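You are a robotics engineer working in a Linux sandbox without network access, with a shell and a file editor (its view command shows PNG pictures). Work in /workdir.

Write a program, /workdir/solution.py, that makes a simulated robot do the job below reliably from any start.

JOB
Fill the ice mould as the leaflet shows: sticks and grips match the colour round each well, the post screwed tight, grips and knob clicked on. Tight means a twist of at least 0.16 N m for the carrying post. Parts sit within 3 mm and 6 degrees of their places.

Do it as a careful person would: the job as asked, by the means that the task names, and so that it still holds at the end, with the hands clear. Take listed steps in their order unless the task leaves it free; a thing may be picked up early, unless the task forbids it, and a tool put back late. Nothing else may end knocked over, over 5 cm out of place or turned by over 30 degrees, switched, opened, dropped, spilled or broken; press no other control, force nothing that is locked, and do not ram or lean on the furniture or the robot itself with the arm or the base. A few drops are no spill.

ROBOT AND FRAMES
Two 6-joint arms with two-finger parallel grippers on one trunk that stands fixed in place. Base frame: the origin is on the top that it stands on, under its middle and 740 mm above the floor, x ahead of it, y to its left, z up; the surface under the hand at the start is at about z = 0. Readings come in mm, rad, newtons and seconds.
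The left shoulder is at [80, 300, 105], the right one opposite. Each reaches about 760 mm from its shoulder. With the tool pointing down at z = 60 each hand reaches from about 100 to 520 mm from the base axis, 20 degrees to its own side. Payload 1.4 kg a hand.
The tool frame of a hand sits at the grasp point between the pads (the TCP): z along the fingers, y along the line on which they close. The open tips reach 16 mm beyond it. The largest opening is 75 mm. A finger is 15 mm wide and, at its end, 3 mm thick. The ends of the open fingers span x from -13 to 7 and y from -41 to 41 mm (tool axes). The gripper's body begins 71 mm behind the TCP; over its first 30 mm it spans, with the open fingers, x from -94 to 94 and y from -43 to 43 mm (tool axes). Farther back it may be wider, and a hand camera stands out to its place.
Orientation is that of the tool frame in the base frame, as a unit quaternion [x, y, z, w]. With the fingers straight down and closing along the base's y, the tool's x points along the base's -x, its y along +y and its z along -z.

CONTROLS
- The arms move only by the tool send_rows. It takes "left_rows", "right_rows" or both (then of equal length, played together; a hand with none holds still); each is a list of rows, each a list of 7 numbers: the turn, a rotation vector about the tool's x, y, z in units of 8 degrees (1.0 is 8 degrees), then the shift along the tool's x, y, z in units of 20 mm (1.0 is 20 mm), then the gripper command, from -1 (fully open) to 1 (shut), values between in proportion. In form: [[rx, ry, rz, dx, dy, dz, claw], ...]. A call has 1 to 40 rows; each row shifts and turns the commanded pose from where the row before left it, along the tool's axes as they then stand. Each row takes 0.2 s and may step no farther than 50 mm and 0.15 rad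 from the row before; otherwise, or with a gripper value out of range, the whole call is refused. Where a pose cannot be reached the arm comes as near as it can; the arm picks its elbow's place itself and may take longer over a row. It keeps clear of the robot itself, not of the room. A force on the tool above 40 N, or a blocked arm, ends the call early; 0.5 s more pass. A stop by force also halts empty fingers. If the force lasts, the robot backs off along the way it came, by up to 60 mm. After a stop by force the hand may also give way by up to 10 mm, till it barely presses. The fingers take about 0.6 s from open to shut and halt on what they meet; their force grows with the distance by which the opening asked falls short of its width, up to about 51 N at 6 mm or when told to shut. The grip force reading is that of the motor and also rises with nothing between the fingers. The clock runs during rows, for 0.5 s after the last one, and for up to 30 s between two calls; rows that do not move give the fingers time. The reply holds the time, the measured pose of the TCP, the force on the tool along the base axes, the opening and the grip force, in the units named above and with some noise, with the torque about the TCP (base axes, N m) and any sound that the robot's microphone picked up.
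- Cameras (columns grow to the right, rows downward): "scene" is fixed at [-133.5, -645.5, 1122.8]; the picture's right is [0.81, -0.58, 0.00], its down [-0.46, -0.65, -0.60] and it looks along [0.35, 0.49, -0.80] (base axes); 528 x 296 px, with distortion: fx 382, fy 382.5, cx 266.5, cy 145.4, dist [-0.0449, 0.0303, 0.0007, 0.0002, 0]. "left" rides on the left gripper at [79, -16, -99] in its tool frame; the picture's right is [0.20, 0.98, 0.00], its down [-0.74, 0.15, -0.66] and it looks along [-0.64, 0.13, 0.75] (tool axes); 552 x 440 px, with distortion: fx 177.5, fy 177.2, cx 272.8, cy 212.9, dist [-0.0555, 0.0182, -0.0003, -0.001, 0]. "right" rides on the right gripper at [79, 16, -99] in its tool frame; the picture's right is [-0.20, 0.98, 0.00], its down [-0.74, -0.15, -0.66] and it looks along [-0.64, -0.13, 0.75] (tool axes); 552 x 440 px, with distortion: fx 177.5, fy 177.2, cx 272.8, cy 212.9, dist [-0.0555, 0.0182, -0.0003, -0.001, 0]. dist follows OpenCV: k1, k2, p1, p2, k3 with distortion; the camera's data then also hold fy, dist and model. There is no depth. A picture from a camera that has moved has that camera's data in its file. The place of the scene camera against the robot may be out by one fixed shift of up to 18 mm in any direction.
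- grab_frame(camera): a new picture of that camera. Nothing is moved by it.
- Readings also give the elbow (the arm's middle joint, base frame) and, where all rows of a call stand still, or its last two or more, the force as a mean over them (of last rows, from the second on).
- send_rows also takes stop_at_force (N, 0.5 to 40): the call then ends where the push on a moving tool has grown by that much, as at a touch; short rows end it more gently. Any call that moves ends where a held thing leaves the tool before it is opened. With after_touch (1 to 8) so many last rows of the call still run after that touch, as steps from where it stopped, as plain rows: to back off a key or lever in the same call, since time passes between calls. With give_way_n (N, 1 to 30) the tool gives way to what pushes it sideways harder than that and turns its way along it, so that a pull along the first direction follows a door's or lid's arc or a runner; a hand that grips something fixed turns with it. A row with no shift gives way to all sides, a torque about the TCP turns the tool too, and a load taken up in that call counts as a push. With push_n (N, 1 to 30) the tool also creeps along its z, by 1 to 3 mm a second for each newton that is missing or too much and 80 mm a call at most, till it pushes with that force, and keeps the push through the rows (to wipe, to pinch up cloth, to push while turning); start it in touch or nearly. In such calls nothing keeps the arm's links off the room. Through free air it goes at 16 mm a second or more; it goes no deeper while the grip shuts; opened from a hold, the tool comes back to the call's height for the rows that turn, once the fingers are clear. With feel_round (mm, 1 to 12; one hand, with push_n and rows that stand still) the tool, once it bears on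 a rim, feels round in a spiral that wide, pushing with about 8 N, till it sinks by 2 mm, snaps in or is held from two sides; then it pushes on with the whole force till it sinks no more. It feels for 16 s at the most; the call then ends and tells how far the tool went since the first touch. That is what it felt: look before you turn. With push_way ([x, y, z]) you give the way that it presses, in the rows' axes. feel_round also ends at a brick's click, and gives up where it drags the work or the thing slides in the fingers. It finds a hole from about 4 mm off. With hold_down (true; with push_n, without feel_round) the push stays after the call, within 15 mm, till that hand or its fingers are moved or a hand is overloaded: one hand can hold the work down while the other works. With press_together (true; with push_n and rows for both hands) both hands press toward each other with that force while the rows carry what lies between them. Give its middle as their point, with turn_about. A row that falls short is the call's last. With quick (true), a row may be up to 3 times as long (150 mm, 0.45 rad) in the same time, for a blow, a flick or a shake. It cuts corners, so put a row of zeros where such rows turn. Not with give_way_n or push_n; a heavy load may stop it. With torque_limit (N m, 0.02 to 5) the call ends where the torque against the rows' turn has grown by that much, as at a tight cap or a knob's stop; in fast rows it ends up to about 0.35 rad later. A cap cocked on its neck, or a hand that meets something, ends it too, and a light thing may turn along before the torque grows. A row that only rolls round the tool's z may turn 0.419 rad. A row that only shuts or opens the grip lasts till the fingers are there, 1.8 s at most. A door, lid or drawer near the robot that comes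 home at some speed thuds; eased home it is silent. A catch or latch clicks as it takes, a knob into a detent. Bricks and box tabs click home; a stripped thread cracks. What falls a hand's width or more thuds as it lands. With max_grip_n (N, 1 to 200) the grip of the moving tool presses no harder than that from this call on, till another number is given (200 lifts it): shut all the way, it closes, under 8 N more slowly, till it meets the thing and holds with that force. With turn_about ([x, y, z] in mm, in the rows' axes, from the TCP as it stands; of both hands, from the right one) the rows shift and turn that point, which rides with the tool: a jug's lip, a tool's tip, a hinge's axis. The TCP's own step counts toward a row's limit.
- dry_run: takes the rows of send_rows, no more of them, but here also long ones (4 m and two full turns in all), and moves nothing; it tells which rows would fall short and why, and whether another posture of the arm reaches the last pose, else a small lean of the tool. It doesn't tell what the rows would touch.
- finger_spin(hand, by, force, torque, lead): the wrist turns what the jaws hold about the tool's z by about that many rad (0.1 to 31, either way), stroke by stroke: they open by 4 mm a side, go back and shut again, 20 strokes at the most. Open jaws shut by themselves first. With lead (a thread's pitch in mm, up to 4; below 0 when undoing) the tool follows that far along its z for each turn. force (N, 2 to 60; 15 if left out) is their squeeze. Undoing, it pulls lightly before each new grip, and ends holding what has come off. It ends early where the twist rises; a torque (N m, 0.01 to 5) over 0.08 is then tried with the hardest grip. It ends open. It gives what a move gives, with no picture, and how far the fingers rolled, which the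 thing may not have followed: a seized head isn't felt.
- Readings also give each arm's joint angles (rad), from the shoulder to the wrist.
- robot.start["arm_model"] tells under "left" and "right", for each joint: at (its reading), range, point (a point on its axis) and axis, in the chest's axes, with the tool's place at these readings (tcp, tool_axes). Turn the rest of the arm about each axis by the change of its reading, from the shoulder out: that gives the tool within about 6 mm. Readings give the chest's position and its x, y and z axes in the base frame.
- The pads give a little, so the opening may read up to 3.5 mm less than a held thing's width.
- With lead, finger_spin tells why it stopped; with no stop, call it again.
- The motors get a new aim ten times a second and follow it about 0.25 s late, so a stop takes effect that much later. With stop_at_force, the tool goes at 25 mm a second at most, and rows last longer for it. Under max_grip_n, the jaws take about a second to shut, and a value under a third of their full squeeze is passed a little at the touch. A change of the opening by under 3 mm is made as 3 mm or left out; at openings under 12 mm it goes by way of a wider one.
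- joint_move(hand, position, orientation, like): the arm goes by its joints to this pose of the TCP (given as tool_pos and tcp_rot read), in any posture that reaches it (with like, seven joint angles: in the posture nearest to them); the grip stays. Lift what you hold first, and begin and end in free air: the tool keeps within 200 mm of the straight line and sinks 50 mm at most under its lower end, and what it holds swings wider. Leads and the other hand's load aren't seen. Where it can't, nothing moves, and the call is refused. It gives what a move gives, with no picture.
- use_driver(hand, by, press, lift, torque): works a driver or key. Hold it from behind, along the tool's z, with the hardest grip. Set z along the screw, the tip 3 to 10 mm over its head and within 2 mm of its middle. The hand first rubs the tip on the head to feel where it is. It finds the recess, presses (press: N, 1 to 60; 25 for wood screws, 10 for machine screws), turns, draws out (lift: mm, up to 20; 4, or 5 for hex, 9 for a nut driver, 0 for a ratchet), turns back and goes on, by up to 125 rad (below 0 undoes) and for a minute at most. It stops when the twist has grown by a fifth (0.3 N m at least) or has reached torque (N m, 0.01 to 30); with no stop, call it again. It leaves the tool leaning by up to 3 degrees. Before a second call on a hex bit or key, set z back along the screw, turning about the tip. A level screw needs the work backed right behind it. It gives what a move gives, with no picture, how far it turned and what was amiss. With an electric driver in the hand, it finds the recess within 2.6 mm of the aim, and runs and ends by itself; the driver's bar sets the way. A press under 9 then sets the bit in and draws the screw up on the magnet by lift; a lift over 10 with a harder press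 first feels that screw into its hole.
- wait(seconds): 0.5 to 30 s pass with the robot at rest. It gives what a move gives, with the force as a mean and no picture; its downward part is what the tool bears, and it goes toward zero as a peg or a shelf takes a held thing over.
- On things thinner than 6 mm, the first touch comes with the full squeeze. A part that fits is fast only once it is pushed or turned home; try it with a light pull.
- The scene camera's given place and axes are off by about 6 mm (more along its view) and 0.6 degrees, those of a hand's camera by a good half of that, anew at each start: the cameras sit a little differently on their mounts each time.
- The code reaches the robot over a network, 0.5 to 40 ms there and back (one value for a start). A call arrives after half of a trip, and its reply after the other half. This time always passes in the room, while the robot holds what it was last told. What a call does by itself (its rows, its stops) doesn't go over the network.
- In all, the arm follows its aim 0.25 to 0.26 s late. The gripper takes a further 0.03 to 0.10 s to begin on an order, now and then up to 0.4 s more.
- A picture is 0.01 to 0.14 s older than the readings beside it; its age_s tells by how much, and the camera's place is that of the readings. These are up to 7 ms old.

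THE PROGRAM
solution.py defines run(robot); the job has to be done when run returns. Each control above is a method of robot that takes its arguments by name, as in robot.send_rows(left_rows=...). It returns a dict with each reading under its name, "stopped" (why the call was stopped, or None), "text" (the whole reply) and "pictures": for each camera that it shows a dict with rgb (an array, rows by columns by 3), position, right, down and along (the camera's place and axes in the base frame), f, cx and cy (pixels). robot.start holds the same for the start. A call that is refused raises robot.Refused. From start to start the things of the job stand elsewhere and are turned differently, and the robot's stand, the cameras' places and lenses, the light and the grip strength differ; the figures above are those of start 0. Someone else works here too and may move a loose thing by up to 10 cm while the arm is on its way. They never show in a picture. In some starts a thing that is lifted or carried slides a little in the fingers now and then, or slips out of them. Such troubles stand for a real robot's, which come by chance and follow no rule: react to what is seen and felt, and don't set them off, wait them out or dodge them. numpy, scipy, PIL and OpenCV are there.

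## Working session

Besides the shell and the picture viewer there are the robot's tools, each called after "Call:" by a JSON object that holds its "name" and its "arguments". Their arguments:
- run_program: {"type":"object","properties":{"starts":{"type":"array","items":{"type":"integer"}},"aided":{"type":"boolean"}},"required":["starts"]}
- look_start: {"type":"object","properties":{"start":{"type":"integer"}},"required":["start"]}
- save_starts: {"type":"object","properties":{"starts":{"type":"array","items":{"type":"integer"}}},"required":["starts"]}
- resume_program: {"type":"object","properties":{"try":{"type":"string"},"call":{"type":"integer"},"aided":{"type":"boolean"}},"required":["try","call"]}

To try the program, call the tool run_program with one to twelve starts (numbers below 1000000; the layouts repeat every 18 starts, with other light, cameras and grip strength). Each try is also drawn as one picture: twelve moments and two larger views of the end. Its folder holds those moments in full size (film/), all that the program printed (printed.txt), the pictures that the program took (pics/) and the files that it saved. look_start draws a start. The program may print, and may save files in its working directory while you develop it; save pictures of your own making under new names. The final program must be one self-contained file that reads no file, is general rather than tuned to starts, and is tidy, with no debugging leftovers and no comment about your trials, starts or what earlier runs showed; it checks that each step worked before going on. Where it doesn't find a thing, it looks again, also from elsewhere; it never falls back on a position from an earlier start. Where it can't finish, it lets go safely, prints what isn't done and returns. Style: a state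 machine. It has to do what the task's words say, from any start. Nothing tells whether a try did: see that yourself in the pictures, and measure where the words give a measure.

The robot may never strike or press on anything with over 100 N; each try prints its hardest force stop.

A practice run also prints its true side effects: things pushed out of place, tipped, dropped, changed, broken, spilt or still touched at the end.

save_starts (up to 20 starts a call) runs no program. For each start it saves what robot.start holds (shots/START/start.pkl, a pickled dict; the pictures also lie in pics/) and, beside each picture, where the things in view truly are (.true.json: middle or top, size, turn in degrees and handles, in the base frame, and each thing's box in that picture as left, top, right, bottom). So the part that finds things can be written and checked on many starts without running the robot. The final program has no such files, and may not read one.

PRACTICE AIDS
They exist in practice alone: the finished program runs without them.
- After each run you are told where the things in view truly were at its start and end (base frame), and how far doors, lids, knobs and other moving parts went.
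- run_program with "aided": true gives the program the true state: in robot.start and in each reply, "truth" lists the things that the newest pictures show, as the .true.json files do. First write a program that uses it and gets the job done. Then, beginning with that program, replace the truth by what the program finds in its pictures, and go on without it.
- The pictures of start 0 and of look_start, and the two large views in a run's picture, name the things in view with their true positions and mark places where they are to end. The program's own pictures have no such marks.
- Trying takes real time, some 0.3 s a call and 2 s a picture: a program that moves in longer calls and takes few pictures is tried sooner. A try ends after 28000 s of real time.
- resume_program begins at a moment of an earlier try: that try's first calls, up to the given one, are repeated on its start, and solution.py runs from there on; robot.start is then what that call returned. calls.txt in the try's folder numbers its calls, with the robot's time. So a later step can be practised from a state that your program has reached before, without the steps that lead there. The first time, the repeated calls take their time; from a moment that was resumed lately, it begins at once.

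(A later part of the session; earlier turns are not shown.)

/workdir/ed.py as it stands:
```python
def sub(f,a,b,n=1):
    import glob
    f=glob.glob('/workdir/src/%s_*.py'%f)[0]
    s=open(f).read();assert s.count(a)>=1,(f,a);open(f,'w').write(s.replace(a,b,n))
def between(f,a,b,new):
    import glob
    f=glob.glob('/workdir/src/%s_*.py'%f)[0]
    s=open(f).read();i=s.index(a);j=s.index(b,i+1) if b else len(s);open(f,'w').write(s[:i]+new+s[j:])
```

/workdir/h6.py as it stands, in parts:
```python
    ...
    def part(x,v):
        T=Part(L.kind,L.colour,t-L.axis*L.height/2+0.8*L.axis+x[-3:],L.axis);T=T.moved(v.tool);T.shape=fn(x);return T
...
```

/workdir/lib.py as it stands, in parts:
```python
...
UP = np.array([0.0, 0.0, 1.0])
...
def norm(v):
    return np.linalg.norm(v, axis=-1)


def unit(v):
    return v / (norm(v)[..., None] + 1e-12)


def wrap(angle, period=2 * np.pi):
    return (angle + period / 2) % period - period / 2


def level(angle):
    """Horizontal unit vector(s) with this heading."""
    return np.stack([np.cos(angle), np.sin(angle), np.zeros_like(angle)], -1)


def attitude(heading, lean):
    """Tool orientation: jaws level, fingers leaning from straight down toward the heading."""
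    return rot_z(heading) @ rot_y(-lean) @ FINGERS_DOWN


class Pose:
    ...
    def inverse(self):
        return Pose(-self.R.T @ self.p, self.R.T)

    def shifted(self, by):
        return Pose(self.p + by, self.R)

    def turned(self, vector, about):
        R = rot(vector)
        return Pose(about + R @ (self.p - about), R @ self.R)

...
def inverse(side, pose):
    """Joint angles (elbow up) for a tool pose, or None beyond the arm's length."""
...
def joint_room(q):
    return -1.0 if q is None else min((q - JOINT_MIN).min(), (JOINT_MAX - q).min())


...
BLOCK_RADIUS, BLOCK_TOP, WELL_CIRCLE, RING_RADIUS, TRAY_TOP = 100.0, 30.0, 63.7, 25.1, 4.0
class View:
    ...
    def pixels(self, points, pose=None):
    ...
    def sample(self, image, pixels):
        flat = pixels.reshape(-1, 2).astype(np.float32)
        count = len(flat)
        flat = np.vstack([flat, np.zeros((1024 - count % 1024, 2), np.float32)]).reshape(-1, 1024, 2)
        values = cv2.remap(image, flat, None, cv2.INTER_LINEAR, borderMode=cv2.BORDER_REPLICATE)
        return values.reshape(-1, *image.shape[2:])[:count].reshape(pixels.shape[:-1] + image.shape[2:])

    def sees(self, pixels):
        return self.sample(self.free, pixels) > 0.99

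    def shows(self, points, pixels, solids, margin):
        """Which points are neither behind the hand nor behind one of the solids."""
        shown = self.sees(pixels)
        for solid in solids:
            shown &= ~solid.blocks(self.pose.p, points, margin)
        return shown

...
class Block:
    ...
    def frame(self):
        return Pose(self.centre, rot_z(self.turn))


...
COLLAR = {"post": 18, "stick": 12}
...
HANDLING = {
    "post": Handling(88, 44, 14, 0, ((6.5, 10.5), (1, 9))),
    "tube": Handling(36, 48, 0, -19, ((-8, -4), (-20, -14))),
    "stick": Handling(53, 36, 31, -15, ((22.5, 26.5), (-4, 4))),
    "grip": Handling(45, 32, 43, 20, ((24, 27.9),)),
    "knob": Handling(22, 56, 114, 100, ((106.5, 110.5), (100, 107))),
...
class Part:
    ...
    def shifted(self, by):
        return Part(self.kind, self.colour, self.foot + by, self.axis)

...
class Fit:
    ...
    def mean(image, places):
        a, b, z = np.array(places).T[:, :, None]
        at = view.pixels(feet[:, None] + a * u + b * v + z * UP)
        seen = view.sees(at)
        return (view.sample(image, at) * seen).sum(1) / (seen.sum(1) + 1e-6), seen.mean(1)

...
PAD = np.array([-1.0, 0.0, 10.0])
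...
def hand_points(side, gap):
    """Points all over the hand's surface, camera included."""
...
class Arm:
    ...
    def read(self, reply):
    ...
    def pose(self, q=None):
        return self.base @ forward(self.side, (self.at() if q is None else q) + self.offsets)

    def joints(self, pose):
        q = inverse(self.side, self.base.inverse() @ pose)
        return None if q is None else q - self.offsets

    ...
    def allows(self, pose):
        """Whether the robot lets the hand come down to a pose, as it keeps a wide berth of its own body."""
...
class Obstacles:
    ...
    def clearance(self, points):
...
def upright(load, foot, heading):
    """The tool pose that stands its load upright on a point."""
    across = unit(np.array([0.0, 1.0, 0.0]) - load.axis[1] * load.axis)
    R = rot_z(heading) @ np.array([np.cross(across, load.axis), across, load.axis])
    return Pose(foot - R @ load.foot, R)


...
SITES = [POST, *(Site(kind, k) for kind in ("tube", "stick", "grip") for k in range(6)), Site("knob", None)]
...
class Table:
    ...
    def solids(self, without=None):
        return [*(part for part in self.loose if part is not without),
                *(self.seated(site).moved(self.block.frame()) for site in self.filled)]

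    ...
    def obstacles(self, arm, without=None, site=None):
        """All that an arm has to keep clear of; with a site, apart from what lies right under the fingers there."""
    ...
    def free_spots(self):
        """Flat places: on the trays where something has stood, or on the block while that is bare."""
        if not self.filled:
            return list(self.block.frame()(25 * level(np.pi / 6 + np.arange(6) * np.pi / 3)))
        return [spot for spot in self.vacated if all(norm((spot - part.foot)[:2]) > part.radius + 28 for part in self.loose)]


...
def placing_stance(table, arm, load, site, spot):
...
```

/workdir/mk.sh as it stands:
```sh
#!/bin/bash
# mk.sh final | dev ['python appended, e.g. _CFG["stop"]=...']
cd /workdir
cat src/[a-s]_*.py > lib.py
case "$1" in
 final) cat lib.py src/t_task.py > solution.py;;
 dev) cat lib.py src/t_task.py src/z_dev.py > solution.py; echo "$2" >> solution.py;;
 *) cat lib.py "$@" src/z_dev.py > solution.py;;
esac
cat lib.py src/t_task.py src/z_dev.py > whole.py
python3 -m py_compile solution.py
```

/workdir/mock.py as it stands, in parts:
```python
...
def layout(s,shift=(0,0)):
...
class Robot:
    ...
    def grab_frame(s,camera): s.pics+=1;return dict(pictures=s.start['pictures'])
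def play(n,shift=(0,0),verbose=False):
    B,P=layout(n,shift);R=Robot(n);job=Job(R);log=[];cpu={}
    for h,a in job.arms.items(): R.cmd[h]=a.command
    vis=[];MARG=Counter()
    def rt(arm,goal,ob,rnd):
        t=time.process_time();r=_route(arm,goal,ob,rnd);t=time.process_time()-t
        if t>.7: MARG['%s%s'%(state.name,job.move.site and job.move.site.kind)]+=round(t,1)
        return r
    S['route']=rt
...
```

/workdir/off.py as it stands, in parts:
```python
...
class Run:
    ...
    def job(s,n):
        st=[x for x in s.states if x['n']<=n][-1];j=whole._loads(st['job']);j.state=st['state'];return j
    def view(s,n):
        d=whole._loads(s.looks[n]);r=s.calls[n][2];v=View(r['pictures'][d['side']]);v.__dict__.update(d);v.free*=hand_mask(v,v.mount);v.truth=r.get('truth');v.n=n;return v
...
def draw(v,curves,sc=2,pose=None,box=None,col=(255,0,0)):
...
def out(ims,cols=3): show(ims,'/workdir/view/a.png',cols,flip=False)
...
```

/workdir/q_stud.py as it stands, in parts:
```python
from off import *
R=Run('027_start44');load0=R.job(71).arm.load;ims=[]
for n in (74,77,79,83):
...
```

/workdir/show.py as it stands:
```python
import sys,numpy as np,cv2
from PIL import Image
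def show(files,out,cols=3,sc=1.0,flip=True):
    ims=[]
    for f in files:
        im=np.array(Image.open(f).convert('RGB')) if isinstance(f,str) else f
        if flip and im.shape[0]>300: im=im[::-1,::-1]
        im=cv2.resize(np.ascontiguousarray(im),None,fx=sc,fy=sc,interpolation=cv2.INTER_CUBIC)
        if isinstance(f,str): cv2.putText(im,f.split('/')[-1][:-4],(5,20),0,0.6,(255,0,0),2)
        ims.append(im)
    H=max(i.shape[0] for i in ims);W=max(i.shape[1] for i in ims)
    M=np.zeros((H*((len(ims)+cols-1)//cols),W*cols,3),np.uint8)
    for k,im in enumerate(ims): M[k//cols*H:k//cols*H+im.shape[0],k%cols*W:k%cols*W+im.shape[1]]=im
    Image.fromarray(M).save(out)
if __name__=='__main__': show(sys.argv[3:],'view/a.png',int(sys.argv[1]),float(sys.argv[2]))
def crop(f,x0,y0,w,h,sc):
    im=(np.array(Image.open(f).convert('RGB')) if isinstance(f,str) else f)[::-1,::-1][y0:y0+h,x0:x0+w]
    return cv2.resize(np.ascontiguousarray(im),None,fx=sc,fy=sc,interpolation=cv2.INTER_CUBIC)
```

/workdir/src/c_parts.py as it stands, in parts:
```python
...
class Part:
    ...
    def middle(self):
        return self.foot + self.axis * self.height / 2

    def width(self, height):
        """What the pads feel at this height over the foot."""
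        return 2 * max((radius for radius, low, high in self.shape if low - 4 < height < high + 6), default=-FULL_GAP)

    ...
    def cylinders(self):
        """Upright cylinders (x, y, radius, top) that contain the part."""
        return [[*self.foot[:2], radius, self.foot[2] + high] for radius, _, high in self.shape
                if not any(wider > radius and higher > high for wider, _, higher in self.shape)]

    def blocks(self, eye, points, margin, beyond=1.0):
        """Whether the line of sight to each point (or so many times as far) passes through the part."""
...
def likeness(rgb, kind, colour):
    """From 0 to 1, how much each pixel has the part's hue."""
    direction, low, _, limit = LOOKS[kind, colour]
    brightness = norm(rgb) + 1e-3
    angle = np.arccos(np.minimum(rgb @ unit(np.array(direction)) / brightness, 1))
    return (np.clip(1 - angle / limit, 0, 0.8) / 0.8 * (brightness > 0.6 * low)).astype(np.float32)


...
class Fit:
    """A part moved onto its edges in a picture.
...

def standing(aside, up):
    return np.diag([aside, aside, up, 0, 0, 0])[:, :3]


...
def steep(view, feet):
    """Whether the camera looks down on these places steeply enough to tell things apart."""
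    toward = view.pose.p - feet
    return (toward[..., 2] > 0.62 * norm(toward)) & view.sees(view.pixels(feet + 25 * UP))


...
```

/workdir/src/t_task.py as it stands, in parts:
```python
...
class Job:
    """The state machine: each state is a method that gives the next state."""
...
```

View /workdir/view/a.png

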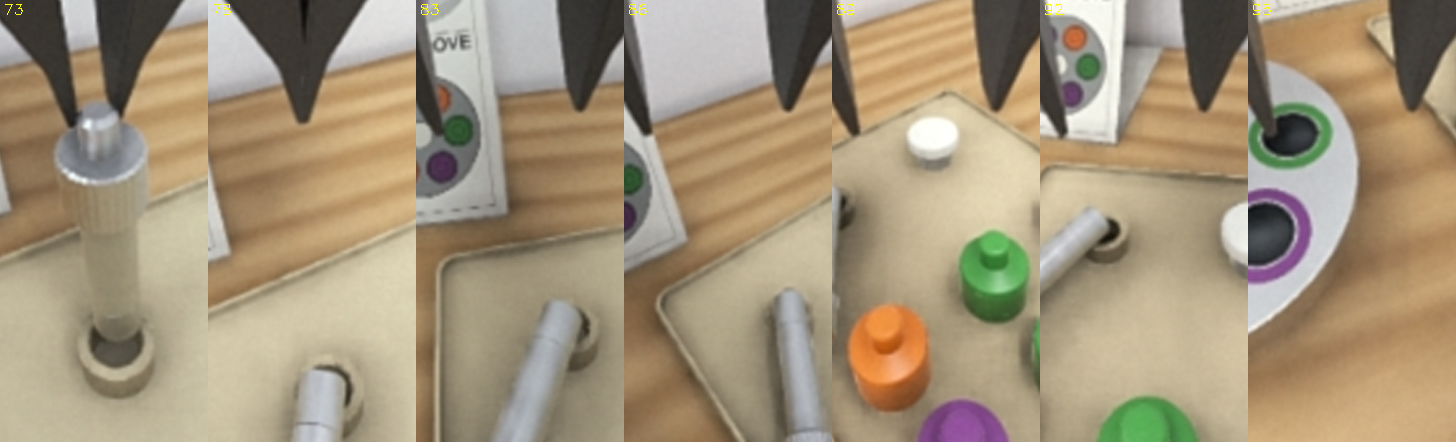

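```bash
cd /workdir && cat > q_ly.py <<'E'
from off import *
ims=[]
for name,ns in (('030_start44',(83,89,92)),('028_start44',(81,84,87)),('029_start44',(96,99,102)),('027_start44',(89,92,95))):
    R=Run(name)
    for n in ns:
        v=R.view(n);t=[(t['centre'],t['tilt'],t['yaw']) for t in v.truth if 'post' in t['name']];print(name,n,t)
        im=draw(v,[],0.8)[:280];cv2.putText(im,'%s %d'%(name[:3],n),(3,14),0,.5,(255,0,0));ims.append(draw(v,[],0.8)[72:]);cv2.putText(ims[-1],'%s %d'%(name[:3],n),(3,14),0,.5,(255,0,0))
out(ims,3)
E
python3 q_ly.py
```

```text
030_start44 83 [([391.0, -328.0, 23.0], 97, -126.0)]
030_start44 89 [([391.0, -328.0, 23.0], 97, -126.0)]
030_start44 92 [([391.0, -328.0, 23.0], 97, -126.0)]
028_start44 81 [([358.0, -126.0, 41.0], 87, 143.0)]
028_start44 84 [([358.0, -126.0, 41.0], 87, 143.0)]
028_start44 87 [([358.0, -126.0, 41.0], 87, 143.0)]
029_start44 96 [([261.0, -49.0, 13.0], 87, 120.0)]
029_start44 99 [([261.0, -49.0, 13.0], 87, 120.0)]
029_start44 102 [([261.0, -49.0, 13.0], 87, 120.0)]
027_start44 89 [([263.0, -52.0, 13.0], 87, -56.0)]
027_start44 92 [([263.0, -52.0, 13.0], 87, -56.0)]
027_start44 95 [([263.0, -52.0, 13.0], 87, -56.0)]
```

View /workdir/view/a.png

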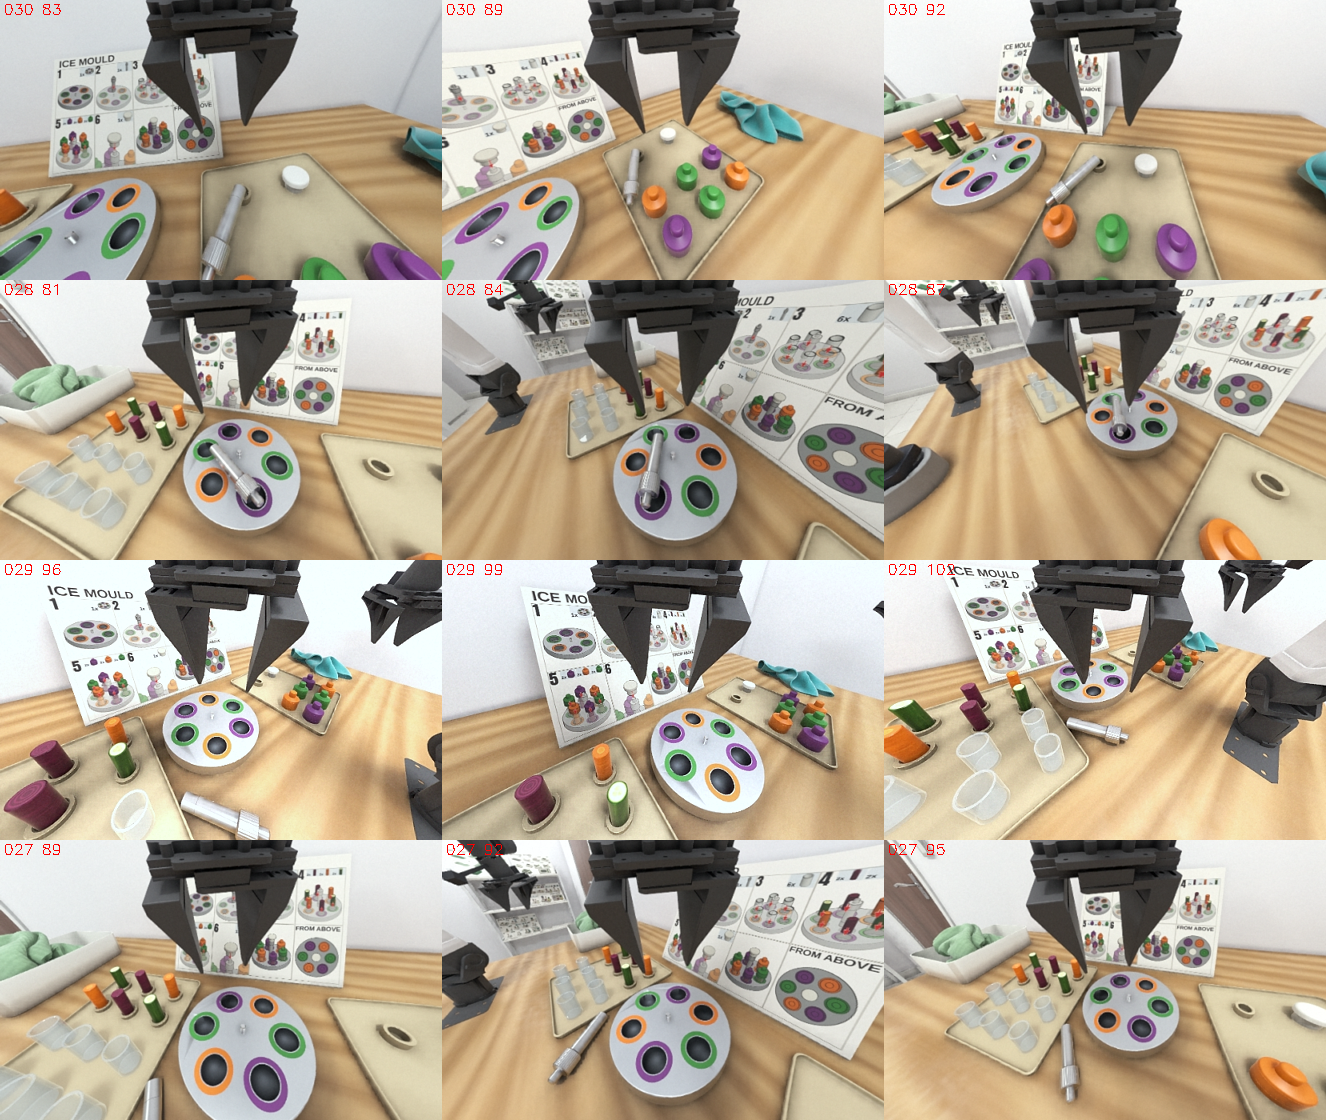

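```bash
cd /workdir && cat > q_feas.py <<'E'
import sys
exec(open('mock.py').read().split("def play(")[0])
def lying_cyl(p): return [[*(p.foot+h*p.axis)[:2],r,(p.foot+h*p.axis)[2]+r] for r,lo,hi in p.shape for h in np.linspace(lo,hi,3)]
def held2(part,lean,h):
    axis = attitude(0.0, lean).T @ UP
    return Part(part.kind, part.colour, PAD - h * axis, axis)
rnd=np.random.default_rng(int(sys.argv[2]));kind=sys.argv[1];res=[]
for n in range(int(sys.argv[2]),18,2):
    B,P=layout(n);R=Robot(n);job=Job(R);T=job.table;T.block=B;T.votes=np.tile(np.eye(3),(2,1))
    for h,a in job.arms.items(): R.cmd[h]=a.command
    order=['post','tube','stick','grip','knob'];T.filled=[s for s in SITES if order.index(s.kind)<order.index(kind)]
    T.loose=[p for p in P if order.index(p.kind)>=order.index(kind)];T.seen=[p.foot for p in P];T.vacated=[p.foot for p in P if p not in T.loose and p.kind not in COLLAR]
    me=[p for p in T.loose if p.kind==kind][rnd.integers(6) if kind not in('post','knob') else 0];T.loose.remove(me)
    if kind not in COLLAR: T.vacated.append(me.foot)
    placing={}
    for trial in range(8):
        for _ in range(200):
            phi=rnd.uniform(-np.pi,np.pi) if trial%2 else np.pi+rnd.normal()*.5;ax=level(phi);r=me.radius
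            foot=me.foot+[0,0,r]+(0 if trial<4 else np.r_[rnd.normal(size=2)*60,0]);part=Part(kind,me.colour,foot,ax)
            pts=foot+np.linspace(0,me.height,8)[:,None]*ax
            if all(norm((pts-o.foot)[:,:2]).min()>o.radius+r for o in T.loose) and norm((pts-B.centre)[:,:2]).min()>100+r and pts[:,0].max()<500: break
        T.loose.append(part);best={}
        for h in ([88,65,45] if kind=='post' else [HANDLING[kind].grasp,me.height/2]):
          for side,arm in job.arms.items():
            ob=T.obstacles(arm,without=part);hand=hand_points(side,HANDLING[kind].opening)
            for L in np.r_[np.arange(.7,1.6,.1),-np.arange(.7,1.6,.1)]:
                load=held2(part,L,h);pose=upright(load,foot,phi if L>0 else phi+np.pi).turned(np.pi/2*np.cross(UP,ax),foot)
                if min(joint_room(arm.joints(pose)),joint_room(arm.joints(pose.shifted(40*UP))))<.04: continue
                c=ob.clearance(pose(hand))
                if c<1.5 or not arm.allows(pose): continue
                best['pick',h]=1
                k=(side,round(L,2),h)
                if k not in placing: placing[k]=max([placing_stance(T,arm,load,None,s)[0] for s in T.free_spots()[:6]],default=-np.inf)
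                if placing[k]>-5: best['all',h]=1
        T.loose.remove(part);res.append((trial,best))
    if n<2: print({k:round(v) for k,v in placing.items() if v>-99})
keys=sorted({k for _,b in res for k in b})
for name,sel in (('toward',[0,2]),('any dir',[1,3]),('scattered',[4,5,6,7])):
    r=[b for t,b in res if t in sel];print(kind,name,len(r),{k:round(np.mean([k in b for b in r]),2) for k in keys},'any',np.mean([any(k[0]=='all' for k in b) for b in r]).round(2))
E
export OMP_NUM_THREADS=1; (python3 q_feas.py post 0 > /tmp/m0 2>&1 & python3 q_feas.py post 1 > /tmp/m1 2>&1; wait); cat /tmp/m0 /tmp/m1 | sed 's/np.float64//g' | cut -c1-700
```

```text
{('right', (-1.2), 88): 17, ('right', (-1.3), 88): 17, ('right', (-1.4), 88): 14, ('right', (-1.5), 88): 2, ('right', (-1.1), 65): 17, ('right', (-1.2), 65): 17, ('right', (-1.3), 65): 15, ('right', (-1.4), 65): -3, ('right', (-0.9), 45): 17, ('right', (-1.0), 45): 17, ('right', (-1.1), 45): 17, ('right', (-1.2), 45): 12, ('right', (1.5), 88): 16, ('left', (-1.1), 88): 17, ('right', (1.2), 88): 19, ('right', (1.3), 88): 19, ('right', (1.4), 88): 19, ('right', (-1.1), 88): 17, ('left', (-0.9), 65): 17, ('left', (-1.0), 65): 17, ('right', (1.1), 65): 19, ('right', (1.2), 65): 19, ('right', (1.3), 65): 19, ('right', (-0.9), 65): 17, ('right', (-1.0), 65): 17, ('left', (-0.8), 45): 17, ('left', 
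post toward 18 {('all', 45): (1.0), ('all', 65): (1.0), ('all', 88): (0.78), ('pick', 45): (1.0), ('pick', 65): (1.0), ('pick', 88): (0.78)} any 1.0
post any dir 18 {('all', 45): (0.67), ('all', 65): (0.67), ('all', 88): (0.72), ('pick', 45): (0.78), ('pick', 65): (0.78), ('pick', 88): (0.72)} any 0.78
post scattered 36 {('all', 45): (0.61), ('all', 65): (0.67), ('all', 88): (0.75), ('pick', 45): (0.75), ('pick', 65): (0.72), ('pick', 88): (0.75)} any 0.81
{('right', (1.3), 88): 19, ('right', (1.4), 88): 19, ('right', (1.5), 88): 15, ('right', (-1.2), 88): 17, ('right', (-1.3), 88): 17, ('right', (-1.4), 88): 14, ('right', (-1.5), 88): -1, ('left', (-0.9), 65): 17, ('right', (1.1), 65): 19, ('right', (1.2), 65): 19, ('right', (1.3), 65): 19, ('right', (-0.9), 65): 17, ('right', (-1.0), 65): 17, ('right', (-1.1), 65): 17, ('right', (-1.2), 65): 15, ('right', (-1.3), 65): 11, ('left', (-0.8), 45): 17, ('right', (1.1), 45): 19, ('right', (1.2), 45): 15, ('right', (-0.8), 45): 17, ('right', (-0.9), 45): 17, ('right', (-1.0), 45): 17, ('right', (-1.1), 45): 16, ('right', (-1.2), 45): 10, ('right', (-1.1), 88): 17, ('right', (-0.8), 88): 17, ('right
post toward 18 {('all', 45): (1.0), ('all', 65): (1.0), ('all', 88): (0.78), ('pick', 45): (1.0), ('pick', 65): (1.0), ('pick', 88): (0.78)} any 1.0
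post any dir 18 {('all', 45): (0.5), ('all', 65): (0.5), ('all', 88): (0.44), ('pick', 45): (0.72), ('pick', 65): (0.61), ('pick', 88): (0.44)} any 0.56
post scattered 36 {('all', 45): (0.56), ('all', 65): (0.58), ('all', 88): (0.64), ('pick', 45): (0.64), ('pick', 65): (0.64), ('pick', 88): (0.64)} any 0.67
```

```bash
cd /workdir && export OMP_NUM_THREADS=1; sed -i '/if n<2: print/d' q_feas.py; for k in "tube stick" "grip knob"; do for kk in $k; do python3 q_feas.py $kk 0 > /tmp/m$kk 2>&1 & done; wait; done; cat /tmp/mtube /tmp/mstick /tmp/mgrip /tmp/mknob | sed 's/np.float64//g' | cut -c1-300
```

```text
tube toward 18 {('all', 25.0): (0.0), ('all', 36): (0.0), ('pick', 25.0): (0.22), ('pick', 36): (0.28)} any 0.0
tube any dir 18 {('all', 25.0): (0.0), ('all', 36): (0.0), ('pick', 25.0): (0.67), ('pick', 36): (0.61)} any 0.0
tube scattered 36 {('all', 25.0): (0.17), ('all', 36): (0.19), ('pick', 25.0): (0.33), ('pick', 36): (0.33)} any 0.19
stick toward 18 {('all', 30.75): (0.11), ('all', 53): (0.39), ('pick', 30.75): (0.67), ('pick', 53): (0.5)} any 0.39
stick any dir 18 {('all', 30.75): (0.0), ('all', 53): (0.22), ('pick', 30.75): (0.5), ('pick', 53): (0.28)} any 0.22
stick scattered 36 {('all', 30.75): (0.17), ('all', 53): (0.44), ('pick', 30.75): (0.47), ('pick', 53): (0.53)} any 0.44
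grip toward 18 {('all', 24.5): (0.33), ('all', 45): (0.44), ('pick', 24.5): (0.83), ('pick', 45): (0.72)} any 0.44
grip any dir 18 {('all', 24.5): (0.28), ('all', 45): (0.33), ('pick', 24.5): (0.83), ('pick', 45): (0.72)} any 0.39
grip scattered 36 {('all', 24.5): (0.14), ('all', 45): (0.19), ('pick', 24.5): (0.39), ('pick', 45): (0.39)} any 0.19
knob toward 18 {('all', 15.5): (1.0), ('all', 22): (1.0), ('pick', 15.5): (1.0), ('pick', 22): (1.0)} any 1.0
knob any dir 18 {('all', 15.5): (0.33), ('all', 22): (0.33), ('pick', 15.5): (0.67), ('pick', 22): (0.67)} any 0.33
knob scattered 36 {('all', 15.5): (0.47), ('all', 22): (0.44), ('pick', 15.5): (0.61), ('pick', 22): (0.61)} any 0.47
```

```bash
cd /workdir && python3 - <<'E'
from ed import *
sub('c','''    def width(self, height):''','''    def lies(self):
        return self.axis[2] < 0.7

    def width(self, height):''')
sub('c','''        """Upright cylinders (x, y, radius, top) that contain the part."""
''','''        """Upright cylinders (x, y, radius, top) that contain the part."""
        if self.lies():
            return [[x, y, radius + 1, z + radius] for radius, low, high in self.shape
                    for x, y, z in self.foot + np.arange(low, high + 4, 8)[:, None] * self.axis]
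''')
s=open('src/c_parts.py').read().rstrip('\n')+'''


def search_fallen(view, kind, colour, known, block):
    """The best fit of a part that lies on its side anywhere in the picture, or None."""
    model, like = Part(kind, colour, np.zeros(3)), likeness(view.rgb, kind, colour)
    x, y = np.meshgrid(np.arange(70, 560, 4.0), np.arange(-640, 560, 4.0), indexing="ij")
    floor = np.where(np.hypot(x - block.centre[0], y - block.centre[1]) < BLOCK_RADIUS, BLOCK_TOP, TRAY_TOP)
    middles = np.stack([x, y, floor + 0.85 * model.radius], -1).reshape(-1, 3)
    at = view.pixels(middles)
    middles = middles[steep(view, middles) & view.shows(middles, at, known, 3.0) & (view.sample(like, at) > 0.2)]
    axes, heights = level(np.arange(36) * np.pi / 18), np.linspace(0.1, 0.9, 7) * model.height
    radii = np.array([next(radius for radius, _, high in model.shape if height < high) for height in heights])[:, None]
    score = np.zeros((len(middles), len(axes)))
    for k, axis in enumerate(axes):
        centres = middles[:, None] + (heights - model.height / 2)[:, None] * axis
        aside = unit(np.cross(axis, view.pose.p - middles))[:, None]
        for way in (aside, -aside):
            inside, outside = view.pixels(centres + way * radii / 2), view.pixels(centres + way * (radii + 5))
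            contrast = np.minimum(norm(view.sample(view.rgb, inside) - view.sample(view.rgb, outside)) / 40, 1)
            score[:, k] += (contrast * view.sample(like, inside) * view.sees(outside)).mean(1)
    fits = []
    while len(fits) < 24 and score.max(initial=0) > 0.4:
        m, k = np.unravel_index(score.argmax(), score.shape)
        score[np.ix_(norm(middles - middles[m]) < 10, axes @ axes[k] > 0.9)] = 0
        fits.append(Fit(view, Part(kind, colour, middles[m] - axes[k] * model.height / 2, axes[k]), LYING, known, -1, (7, 5, 3, 2)))
    return max((fit for fit in fits if fit.shown > 0.6), key=lambda fit: fit.agreed, default=None)


def fit_fallen(views, part, known):
    """A lying part fitted to one picture after the other, and the mean share of its edges that agree."""
    spread, agreed = LYING, []
    for view in [*views, *views]:
        fit = Fit(view, part, spread, known, -1, (7, 5, 3, 2))
        part, spread = fit.part, np.linalg.cholesky(fit.covariance + 0.03 * LYING ** 2)
        agreed.append(fit.agreed)
    return part, np.mean(agreed[len(views):])
'''
s=s.replace('''def standing(aside, up):''','''LYING = np.diag([5, 5, 5, 0.1, 0.1, 0.1])


def standing(aside, up):''')
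open('src/c_parts.py','w').write(s)
E
./mk.sh dev; cat > q_fall.py <<'E'
from off import *
ims=[]
for name,n0,cnt in (('030_start44',80,5),('028_start44',78,5),('029_start44',93,5),('027_start44',86,5),('026_start44',79,5)):
    R=Run(name);j=R.job(n0);B=j.table.block;views=[R.view(n) for n in sorted(R.looks) if n>n0][:cnt]
    tr=[t for v in views for t in (v.truth or [])]
    tc=None
    if tr:
        b=[t for t in tr if 'block' in t['name']][0];tb=Block(*b['centre'][:2],B.turn+wrap(np.radians(b['yaw']+120)-B.turn,np.pi/3));G=B.frame()@tb.frame().inverse()
        t=[t for t in tr if 'post' in t['name']][0];tc=G(np.array(t['centre'],float));print(name,'true',tc,t['tilt'])
    fs=[]
    for v in views:
        t0=time.time();f=search_fallen(v,'post',None,j.table.solids(),B)
        print('  ',v.n,'%.1fs'%(time.time()-t0),f and ('%.2f %.2f'%(f.shown,f.agreed),f.part.middle().round(),f.part.axis.round(2)))
        if f: fs.append((f.agreed,f,v))
    _,f,v=max(fs,key=lambda x:x[0]);vs=[w for w in views if steep(w,f.part.middle())]
    p,a=fit_fallen(vs,f.part,j.table.solids());print('   joint',len(vs),a.round(2),p.middle(),np.degrees(np.arccos(p.axis[2])).round(1))
E
python3 q_fall.py 2>&1 | sed 's/array//g'
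```

```text
numpy/_core/fromnumeric.py:3860: RuntimeWarning: Mean of empty slice.
  return _methods._mean(a, axis=axis, dtype=dtype,
numpy/_core/_methods.py:144: RuntimeWarning: invalid value encountered in scalar divide
  ret = ret.dtype.type(ret / rcount)
030_start44 true [ 392.62 -331.29   23.  ] 97
   83 0.6s ('1.00 0.74', ([ 556., -281.,   14.]), ([ 0.1 ,  0.99, -0.03]))
   86 0.6s ('1.00 0.73', ([ 392., -332.,   17.]), ([-0.86,  0.5 ,  0.08]))
   89 0.5s ('1.00 0.72', ([ 406., -336.,   11.]), ([-0.84,  0.52, -0.16]))
   92 0.5s ('1.00 0.82', ([ 394., -334.,   24.]), ([-0.88,  0.47, -0.07]))
   95 0.6s ('0.79 0.80', ([ 421., -351.,   16.]), ([ 0.87, -0.49,  0.07]))
   joint 5 0.7 [ 393.86 -333.02   21.99] 96.2
028_start44 true [ 359.7  -129.28   41.  ] 87
   81 0.7s ('1.00 0.65', ([ 558., -174.,   15.]), ([ 0.47,  0.82, -0.32]))
   84 0.6s ('1.00 0.64', ([ 376., -115.,   46.]), ([ 0.58,  0.81, -0.1 ]))
   87 0.5s ('1.00 0.60', ([ 356., -129.,   45.]), ([0.43, 0.9 , 0.04]))
   90 0.6s ('1.00 0.71', ([551.,   9.,  20.]), ([-0.02,  1.  ,  0.09]))
   93 0.5s ('0.85 0.66', ([ 367., -132.,   43.]), ([ 0.75,  0.64, -0.19]))
   joint 0 nan [550.84   9.32  20.41] 84.8
029_start44 true [262.73 -52.24  13.  ] 87
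   96 0.6s ('0.80 0.87', ([263., -52.,  12.]), ([-0.83, -0.55, -0.  ]))
   99 0.6s ('1.00 0.61', ([553., -20.,  18.]), ([-0.05, -1.  ,  0.04]))
   102 0.5s ('1.00 0.86', ([263., -53.,  11.]), ([-0.84, -0.55,  0.03]))
   105 0.6s ('1.00 0.78', ([262., -53.,  13.]), ([-0.82, -0.57, -0.03]))
   108 0.5s ('0.82 0.84', ([260., -51.,  13.]), ([-0.75, -0.65, -0.09]))
   joint 4 0.82 [260.25 -52.71  11.07] 87.1
027_start44 true [265.54 -55.26  13.  ] 87
   89 0.6s ('0.96 0.68', ([ 557., -144.,   13.]), ([ 0.28, -0.94, -0.19]))
   92 0.7s ('1.00 0.76', ([265., -44.,   3.]), ([-0.85, -0.52, -0.04]))
   95 0.6s ('1.00 0.61', ([272., -53.,  12.]), ([ 0.81,  0.59, -0.04]))
   98 0.5s ('1.00 0.76', ([264., -57.,  17.]), ([-0.81, -0.59,  0.04]))
   101 0.6s ('1.00 0.68', ([551., -69.,  15.]), ([ 0.12,  0.99, -0.05]))
   joint 3 0.74 [266.42 -55.11  14.03] 87.7
   82 0.6s ('1.00 0.73', ([ 555., -282.,   14.]), ([ 0.07,  1.  , -0.04]))
   85 0.6s ('1.00 0.78', ([ 392., -342.,   28.]), ([-0.88,  0.47, -0.06]))
   88 0.5s ('1.00 0.76', ([ 553., -281.,   17.]), ([ 0.1 ,  0.99, -0.03]))
   91 0.5s ('1.00 0.65', ([ 383., -323.,   20.]), ([ 0.89, -0.  , -0.45]))
   94 0.5s ('0.85 0.77', ([ 418., -361.,   16.]), ([ 0.87, -0.5 ,  0.03]))
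   joint 4 0.75 [ 395.41 -345.41   21.98] 99.1
```

```bash
cd /workdir && python3 - <<'E'
from ed import *
between('c','def search_fallen(',None,'''def fallen_guesses(view, kind, colour, known, block, far):
    """The few places, no farther ahead than given, at which a part on its side would stand out best in the picture."""
    model, like = Part(kind, colour, np.zeros(3)), likeness(view.rgb, kind, colour)
    x, y = np.meshgrid(np.arange(70, far, 4.0), np.arange(-640, 560, 4.0), indexing="ij")
    floor = np.where(np.hypot(x - block.centre[0], y - block.centre[1]) < BLOCK_RADIUS, BLOCK_TOP, TRAY_TOP)
    middles = np.stack([x, y, floor + 0.85 * model.radius], -1).reshape(-1, 3)
    at = view.pixels(middles)
    middles = middles[steep(view, middles) & view.shows(middles, at, known, 3.0) & (view.sample(like, at) > 0.2)]
    axes, heights = level(np.arange(36) * np.pi / 18), np.linspace(0.1, 0.9, 7) * model.height
    radii = np.array([next(radius for radius, _, high in model.shape if height < high) for height in heights])[:, None]
    score, guesses = np.zeros((len(middles), len(axes))), []
    for k, axis in enumerate(axes):
        centres = middles[:, None] + (heights - model.height / 2)[:, None] * axis
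        aside = unit(np.cross(axis, view.pose.p - middles))[:, None]
        for way in (aside, -aside):
            inside, outside = view.pixels(centres + way * radii / 2), view.pixels(centres + way * (radii + 5))
            contrast = np.minimum(norm(view.sample(view.rgb, inside) - view.sample(view.rgb, outside)) / 40, 1)
            score[:, k] += (contrast * view.sample(like, inside) * view.sees(outside)).mean(1)
    while len(guesses) < 16 and score.max(initial=0) > 0.4:
        m, k = np.unravel_index(score.argmax(), score.shape)
        score[np.ix_(norm(middles - middles[m]) < 10, axes @ axes[k] > 0.9)] = 0
        guesses.append(Part(kind, colour, middles[m] - axes[k] * model.height / 2, axes[k]))
    return guesses


def fit_fallen(views, part, known):
    """How well a lying part fits the pictures, in which it is fitted one after the other, and where it then is."""
    views, spread, fits = [view for view in views if steep(view, part.middle())], LYING, []
    for view in 2 * views:
        fits.append(Fit(view, part, spread, known, -1, (7, 5, 3, 2)))
        part, spread = fits[-1].part, np.linalg.cholesky(fits[-1].covariance + 0.03 * LYING ** 2)
    fits = fits[len(views):]
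    return sum(fit.agreed * fit.shown for fit in fits) / (sum(fit.shown for fit in fits) + 0.3) * part.lies(), part
''')
E
./mk.sh dev; cat > q_fall.py <<'E'
from off import *
ims=[]
for name,n0,cnt in (('030_start44',80,5),('028_start44',78,5),('029_start44',93,5),('027_start44',86,5),('026_start44',79,5),('026_start44',96,5),('028_start44',95,5))[int(sys.argv[1])::2]:
    R=Run(name);j=R.job(n0);B=j.table.block;views=[R.view(n) for n in sorted(R.looks) if n>n0][:cnt]
    tr=[t for v in views for t in (v.truth or [])]
    if tr:
        b=[t for t in tr if 'block' in t['name']][0];tb=Block(*b['centre'][:2],B.turn+wrap(np.radians(b['yaw']+120)-B.turn,np.pi/3));G=B.frame()@tb.frame().inverse()
        t=[t for t in tr if 'post' in t['name']][0];tc=G(np.array(t['centre'],float));print(name,'true',tc,t['tilt'])
    t0=time.time();res=[]
    for k,v in enumerate(views):
        res+=[fit_fallen(views[k:]+views[:k],g,j.table.solids()) for g in fallen_guesses(v,'post',None,j.table.solids(),B,520)]
    res.sort(key=lambda r:-r[0]);print(name,len(res),'%.0fs'%(time.time()-t0));shown=[]
    for a,p in res:
        if all(norm(p.middle()-o.middle())>4 or p.axis@o.axis<0 for o in shown) and len(shown)<4: shown.append(p);print('   ',round(a,2),p.middle(),p.axis,np.degrees(np.arccos(p.axis[2])).round(1))
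E
export OMP_NUM_THREADS=1; (python3 q_fall.py 0 > /tmp/m0 2>&1 & python3 q_fall.py 1 > /tmp/m1 2>&1; wait); cat /tmp/m0 /tmp/m1
```

```text
030_start44 true [ 392.62 -331.29   23.  ] 97
030_start44 80 13s
    0.68 [ 395.77 -333.65   22.59] [-0.85  0.51 -0.12] 97.0
    0.62 [ 430.68 -353.87   28.15] [ 0.86 -0.5   0.07] 86.2
    0.61 [ 398.5  -336.01   15.19] [-0.86  0.49 -0.14] 98.3
    0.58 [ 409.67 -337.38    5.62] [-0.85  0.41  0.33] 70.8
029_start44 true [262.73 -52.24  13.  ] 87
029_start44 80 12s
    0.76 [262.67 -52.01  11.29] [-0.84 -0.54  0.04] 87.6
    0.66 [256.39 -59.63   3.36] [-0.84 -0.54  0.06] 86.7
    0.64 [265.98 -55.24   4.1 ] [-0.79 -0.61 -0.11] 96.1
    0.59 [273.84 -45.64   8.41] [ 0.84  0.5  -0.23] 103.1
026_start44 80 12s
    0.7 [ 395.2  -345.32   21.93] [-0.87  0.46 -0.16] 99.0
    0.62 [ 408.44 -350.52   23.56] [ 0.87 -0.47 -0.13] 97.4
    0.59 [ 380.54 -335.63   26.78] [-0.88  0.48  0.06] 86.4
    0.58 [ 412.26 -347.57   17.83] [ 0.9  -0.4  -0.17] 99.8
028_start44 true [ 359.7  -129.28   41.  ] 87
028_start44 72 5s
    0.55 [ 358.75 -133.13   46.84] [-0.61 -0.79  0.01] 89.4
    0.42 [ 371.07 -120.03   31.45] [-0.58 -0.81 -0.06] 93.7
    0.4 [ 363.76 -124.1    32.16] [0.57 0.81 0.1 ] 84.1
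    0.39 [ 379.73 -106.89   37.22] [-0.6  -0.8  -0.01] 90.7
028_start44 true [ 359.7  -129.28   41.  ] 87
028_start44 80 10s
    0.58 [ 361.09 -131.19   45.39] [-0.63 -0.77  0.01] 89.3
    0.57 [ 372.9  -117.55   51.92] [ 0.66  0.74 -0.12] 96.7
    0.52 [ 371.26 -118.51   39.7 ] [0.65 0.76 0.04] 87.9
    0.51 [ 372.   -112.18   40.2 ] [-0.63 -0.76  0.14] 82.1
027_start44 true [265.54 -55.26  13.  ] 87
027_start44 80 13s
    0.68 [266.13 -54.7   14.64] [-0.81 -0.58  0.06] 86.5
    0.63 [269.26 -52.96  10.37] [-0.81 -0.59  0.02] 88.6
    0.6 [277.16 -49.3   13.18] [ 0.78  0.62 -0.09] 95.2
    0.57 [271.   -53.02  16.86] [ 0.84  0.53 -0.12] 97.0
026_start44 76 10s
    0.65 [ 394.52 -345.57   23.41] [-0.87  0.47 -0.14] 98.1
    0.57 [ 410.6  -349.84   14.71] [ 0.9  -0.42  0.07] 86.0
    0.56 [ 396.28 -346.42   16.72] [-0.89  0.45 -0.05] 93.1
    0.54 [ 407.92 -350.97   24.53] [ 0.9  -0.42  0.06] 86.7
```

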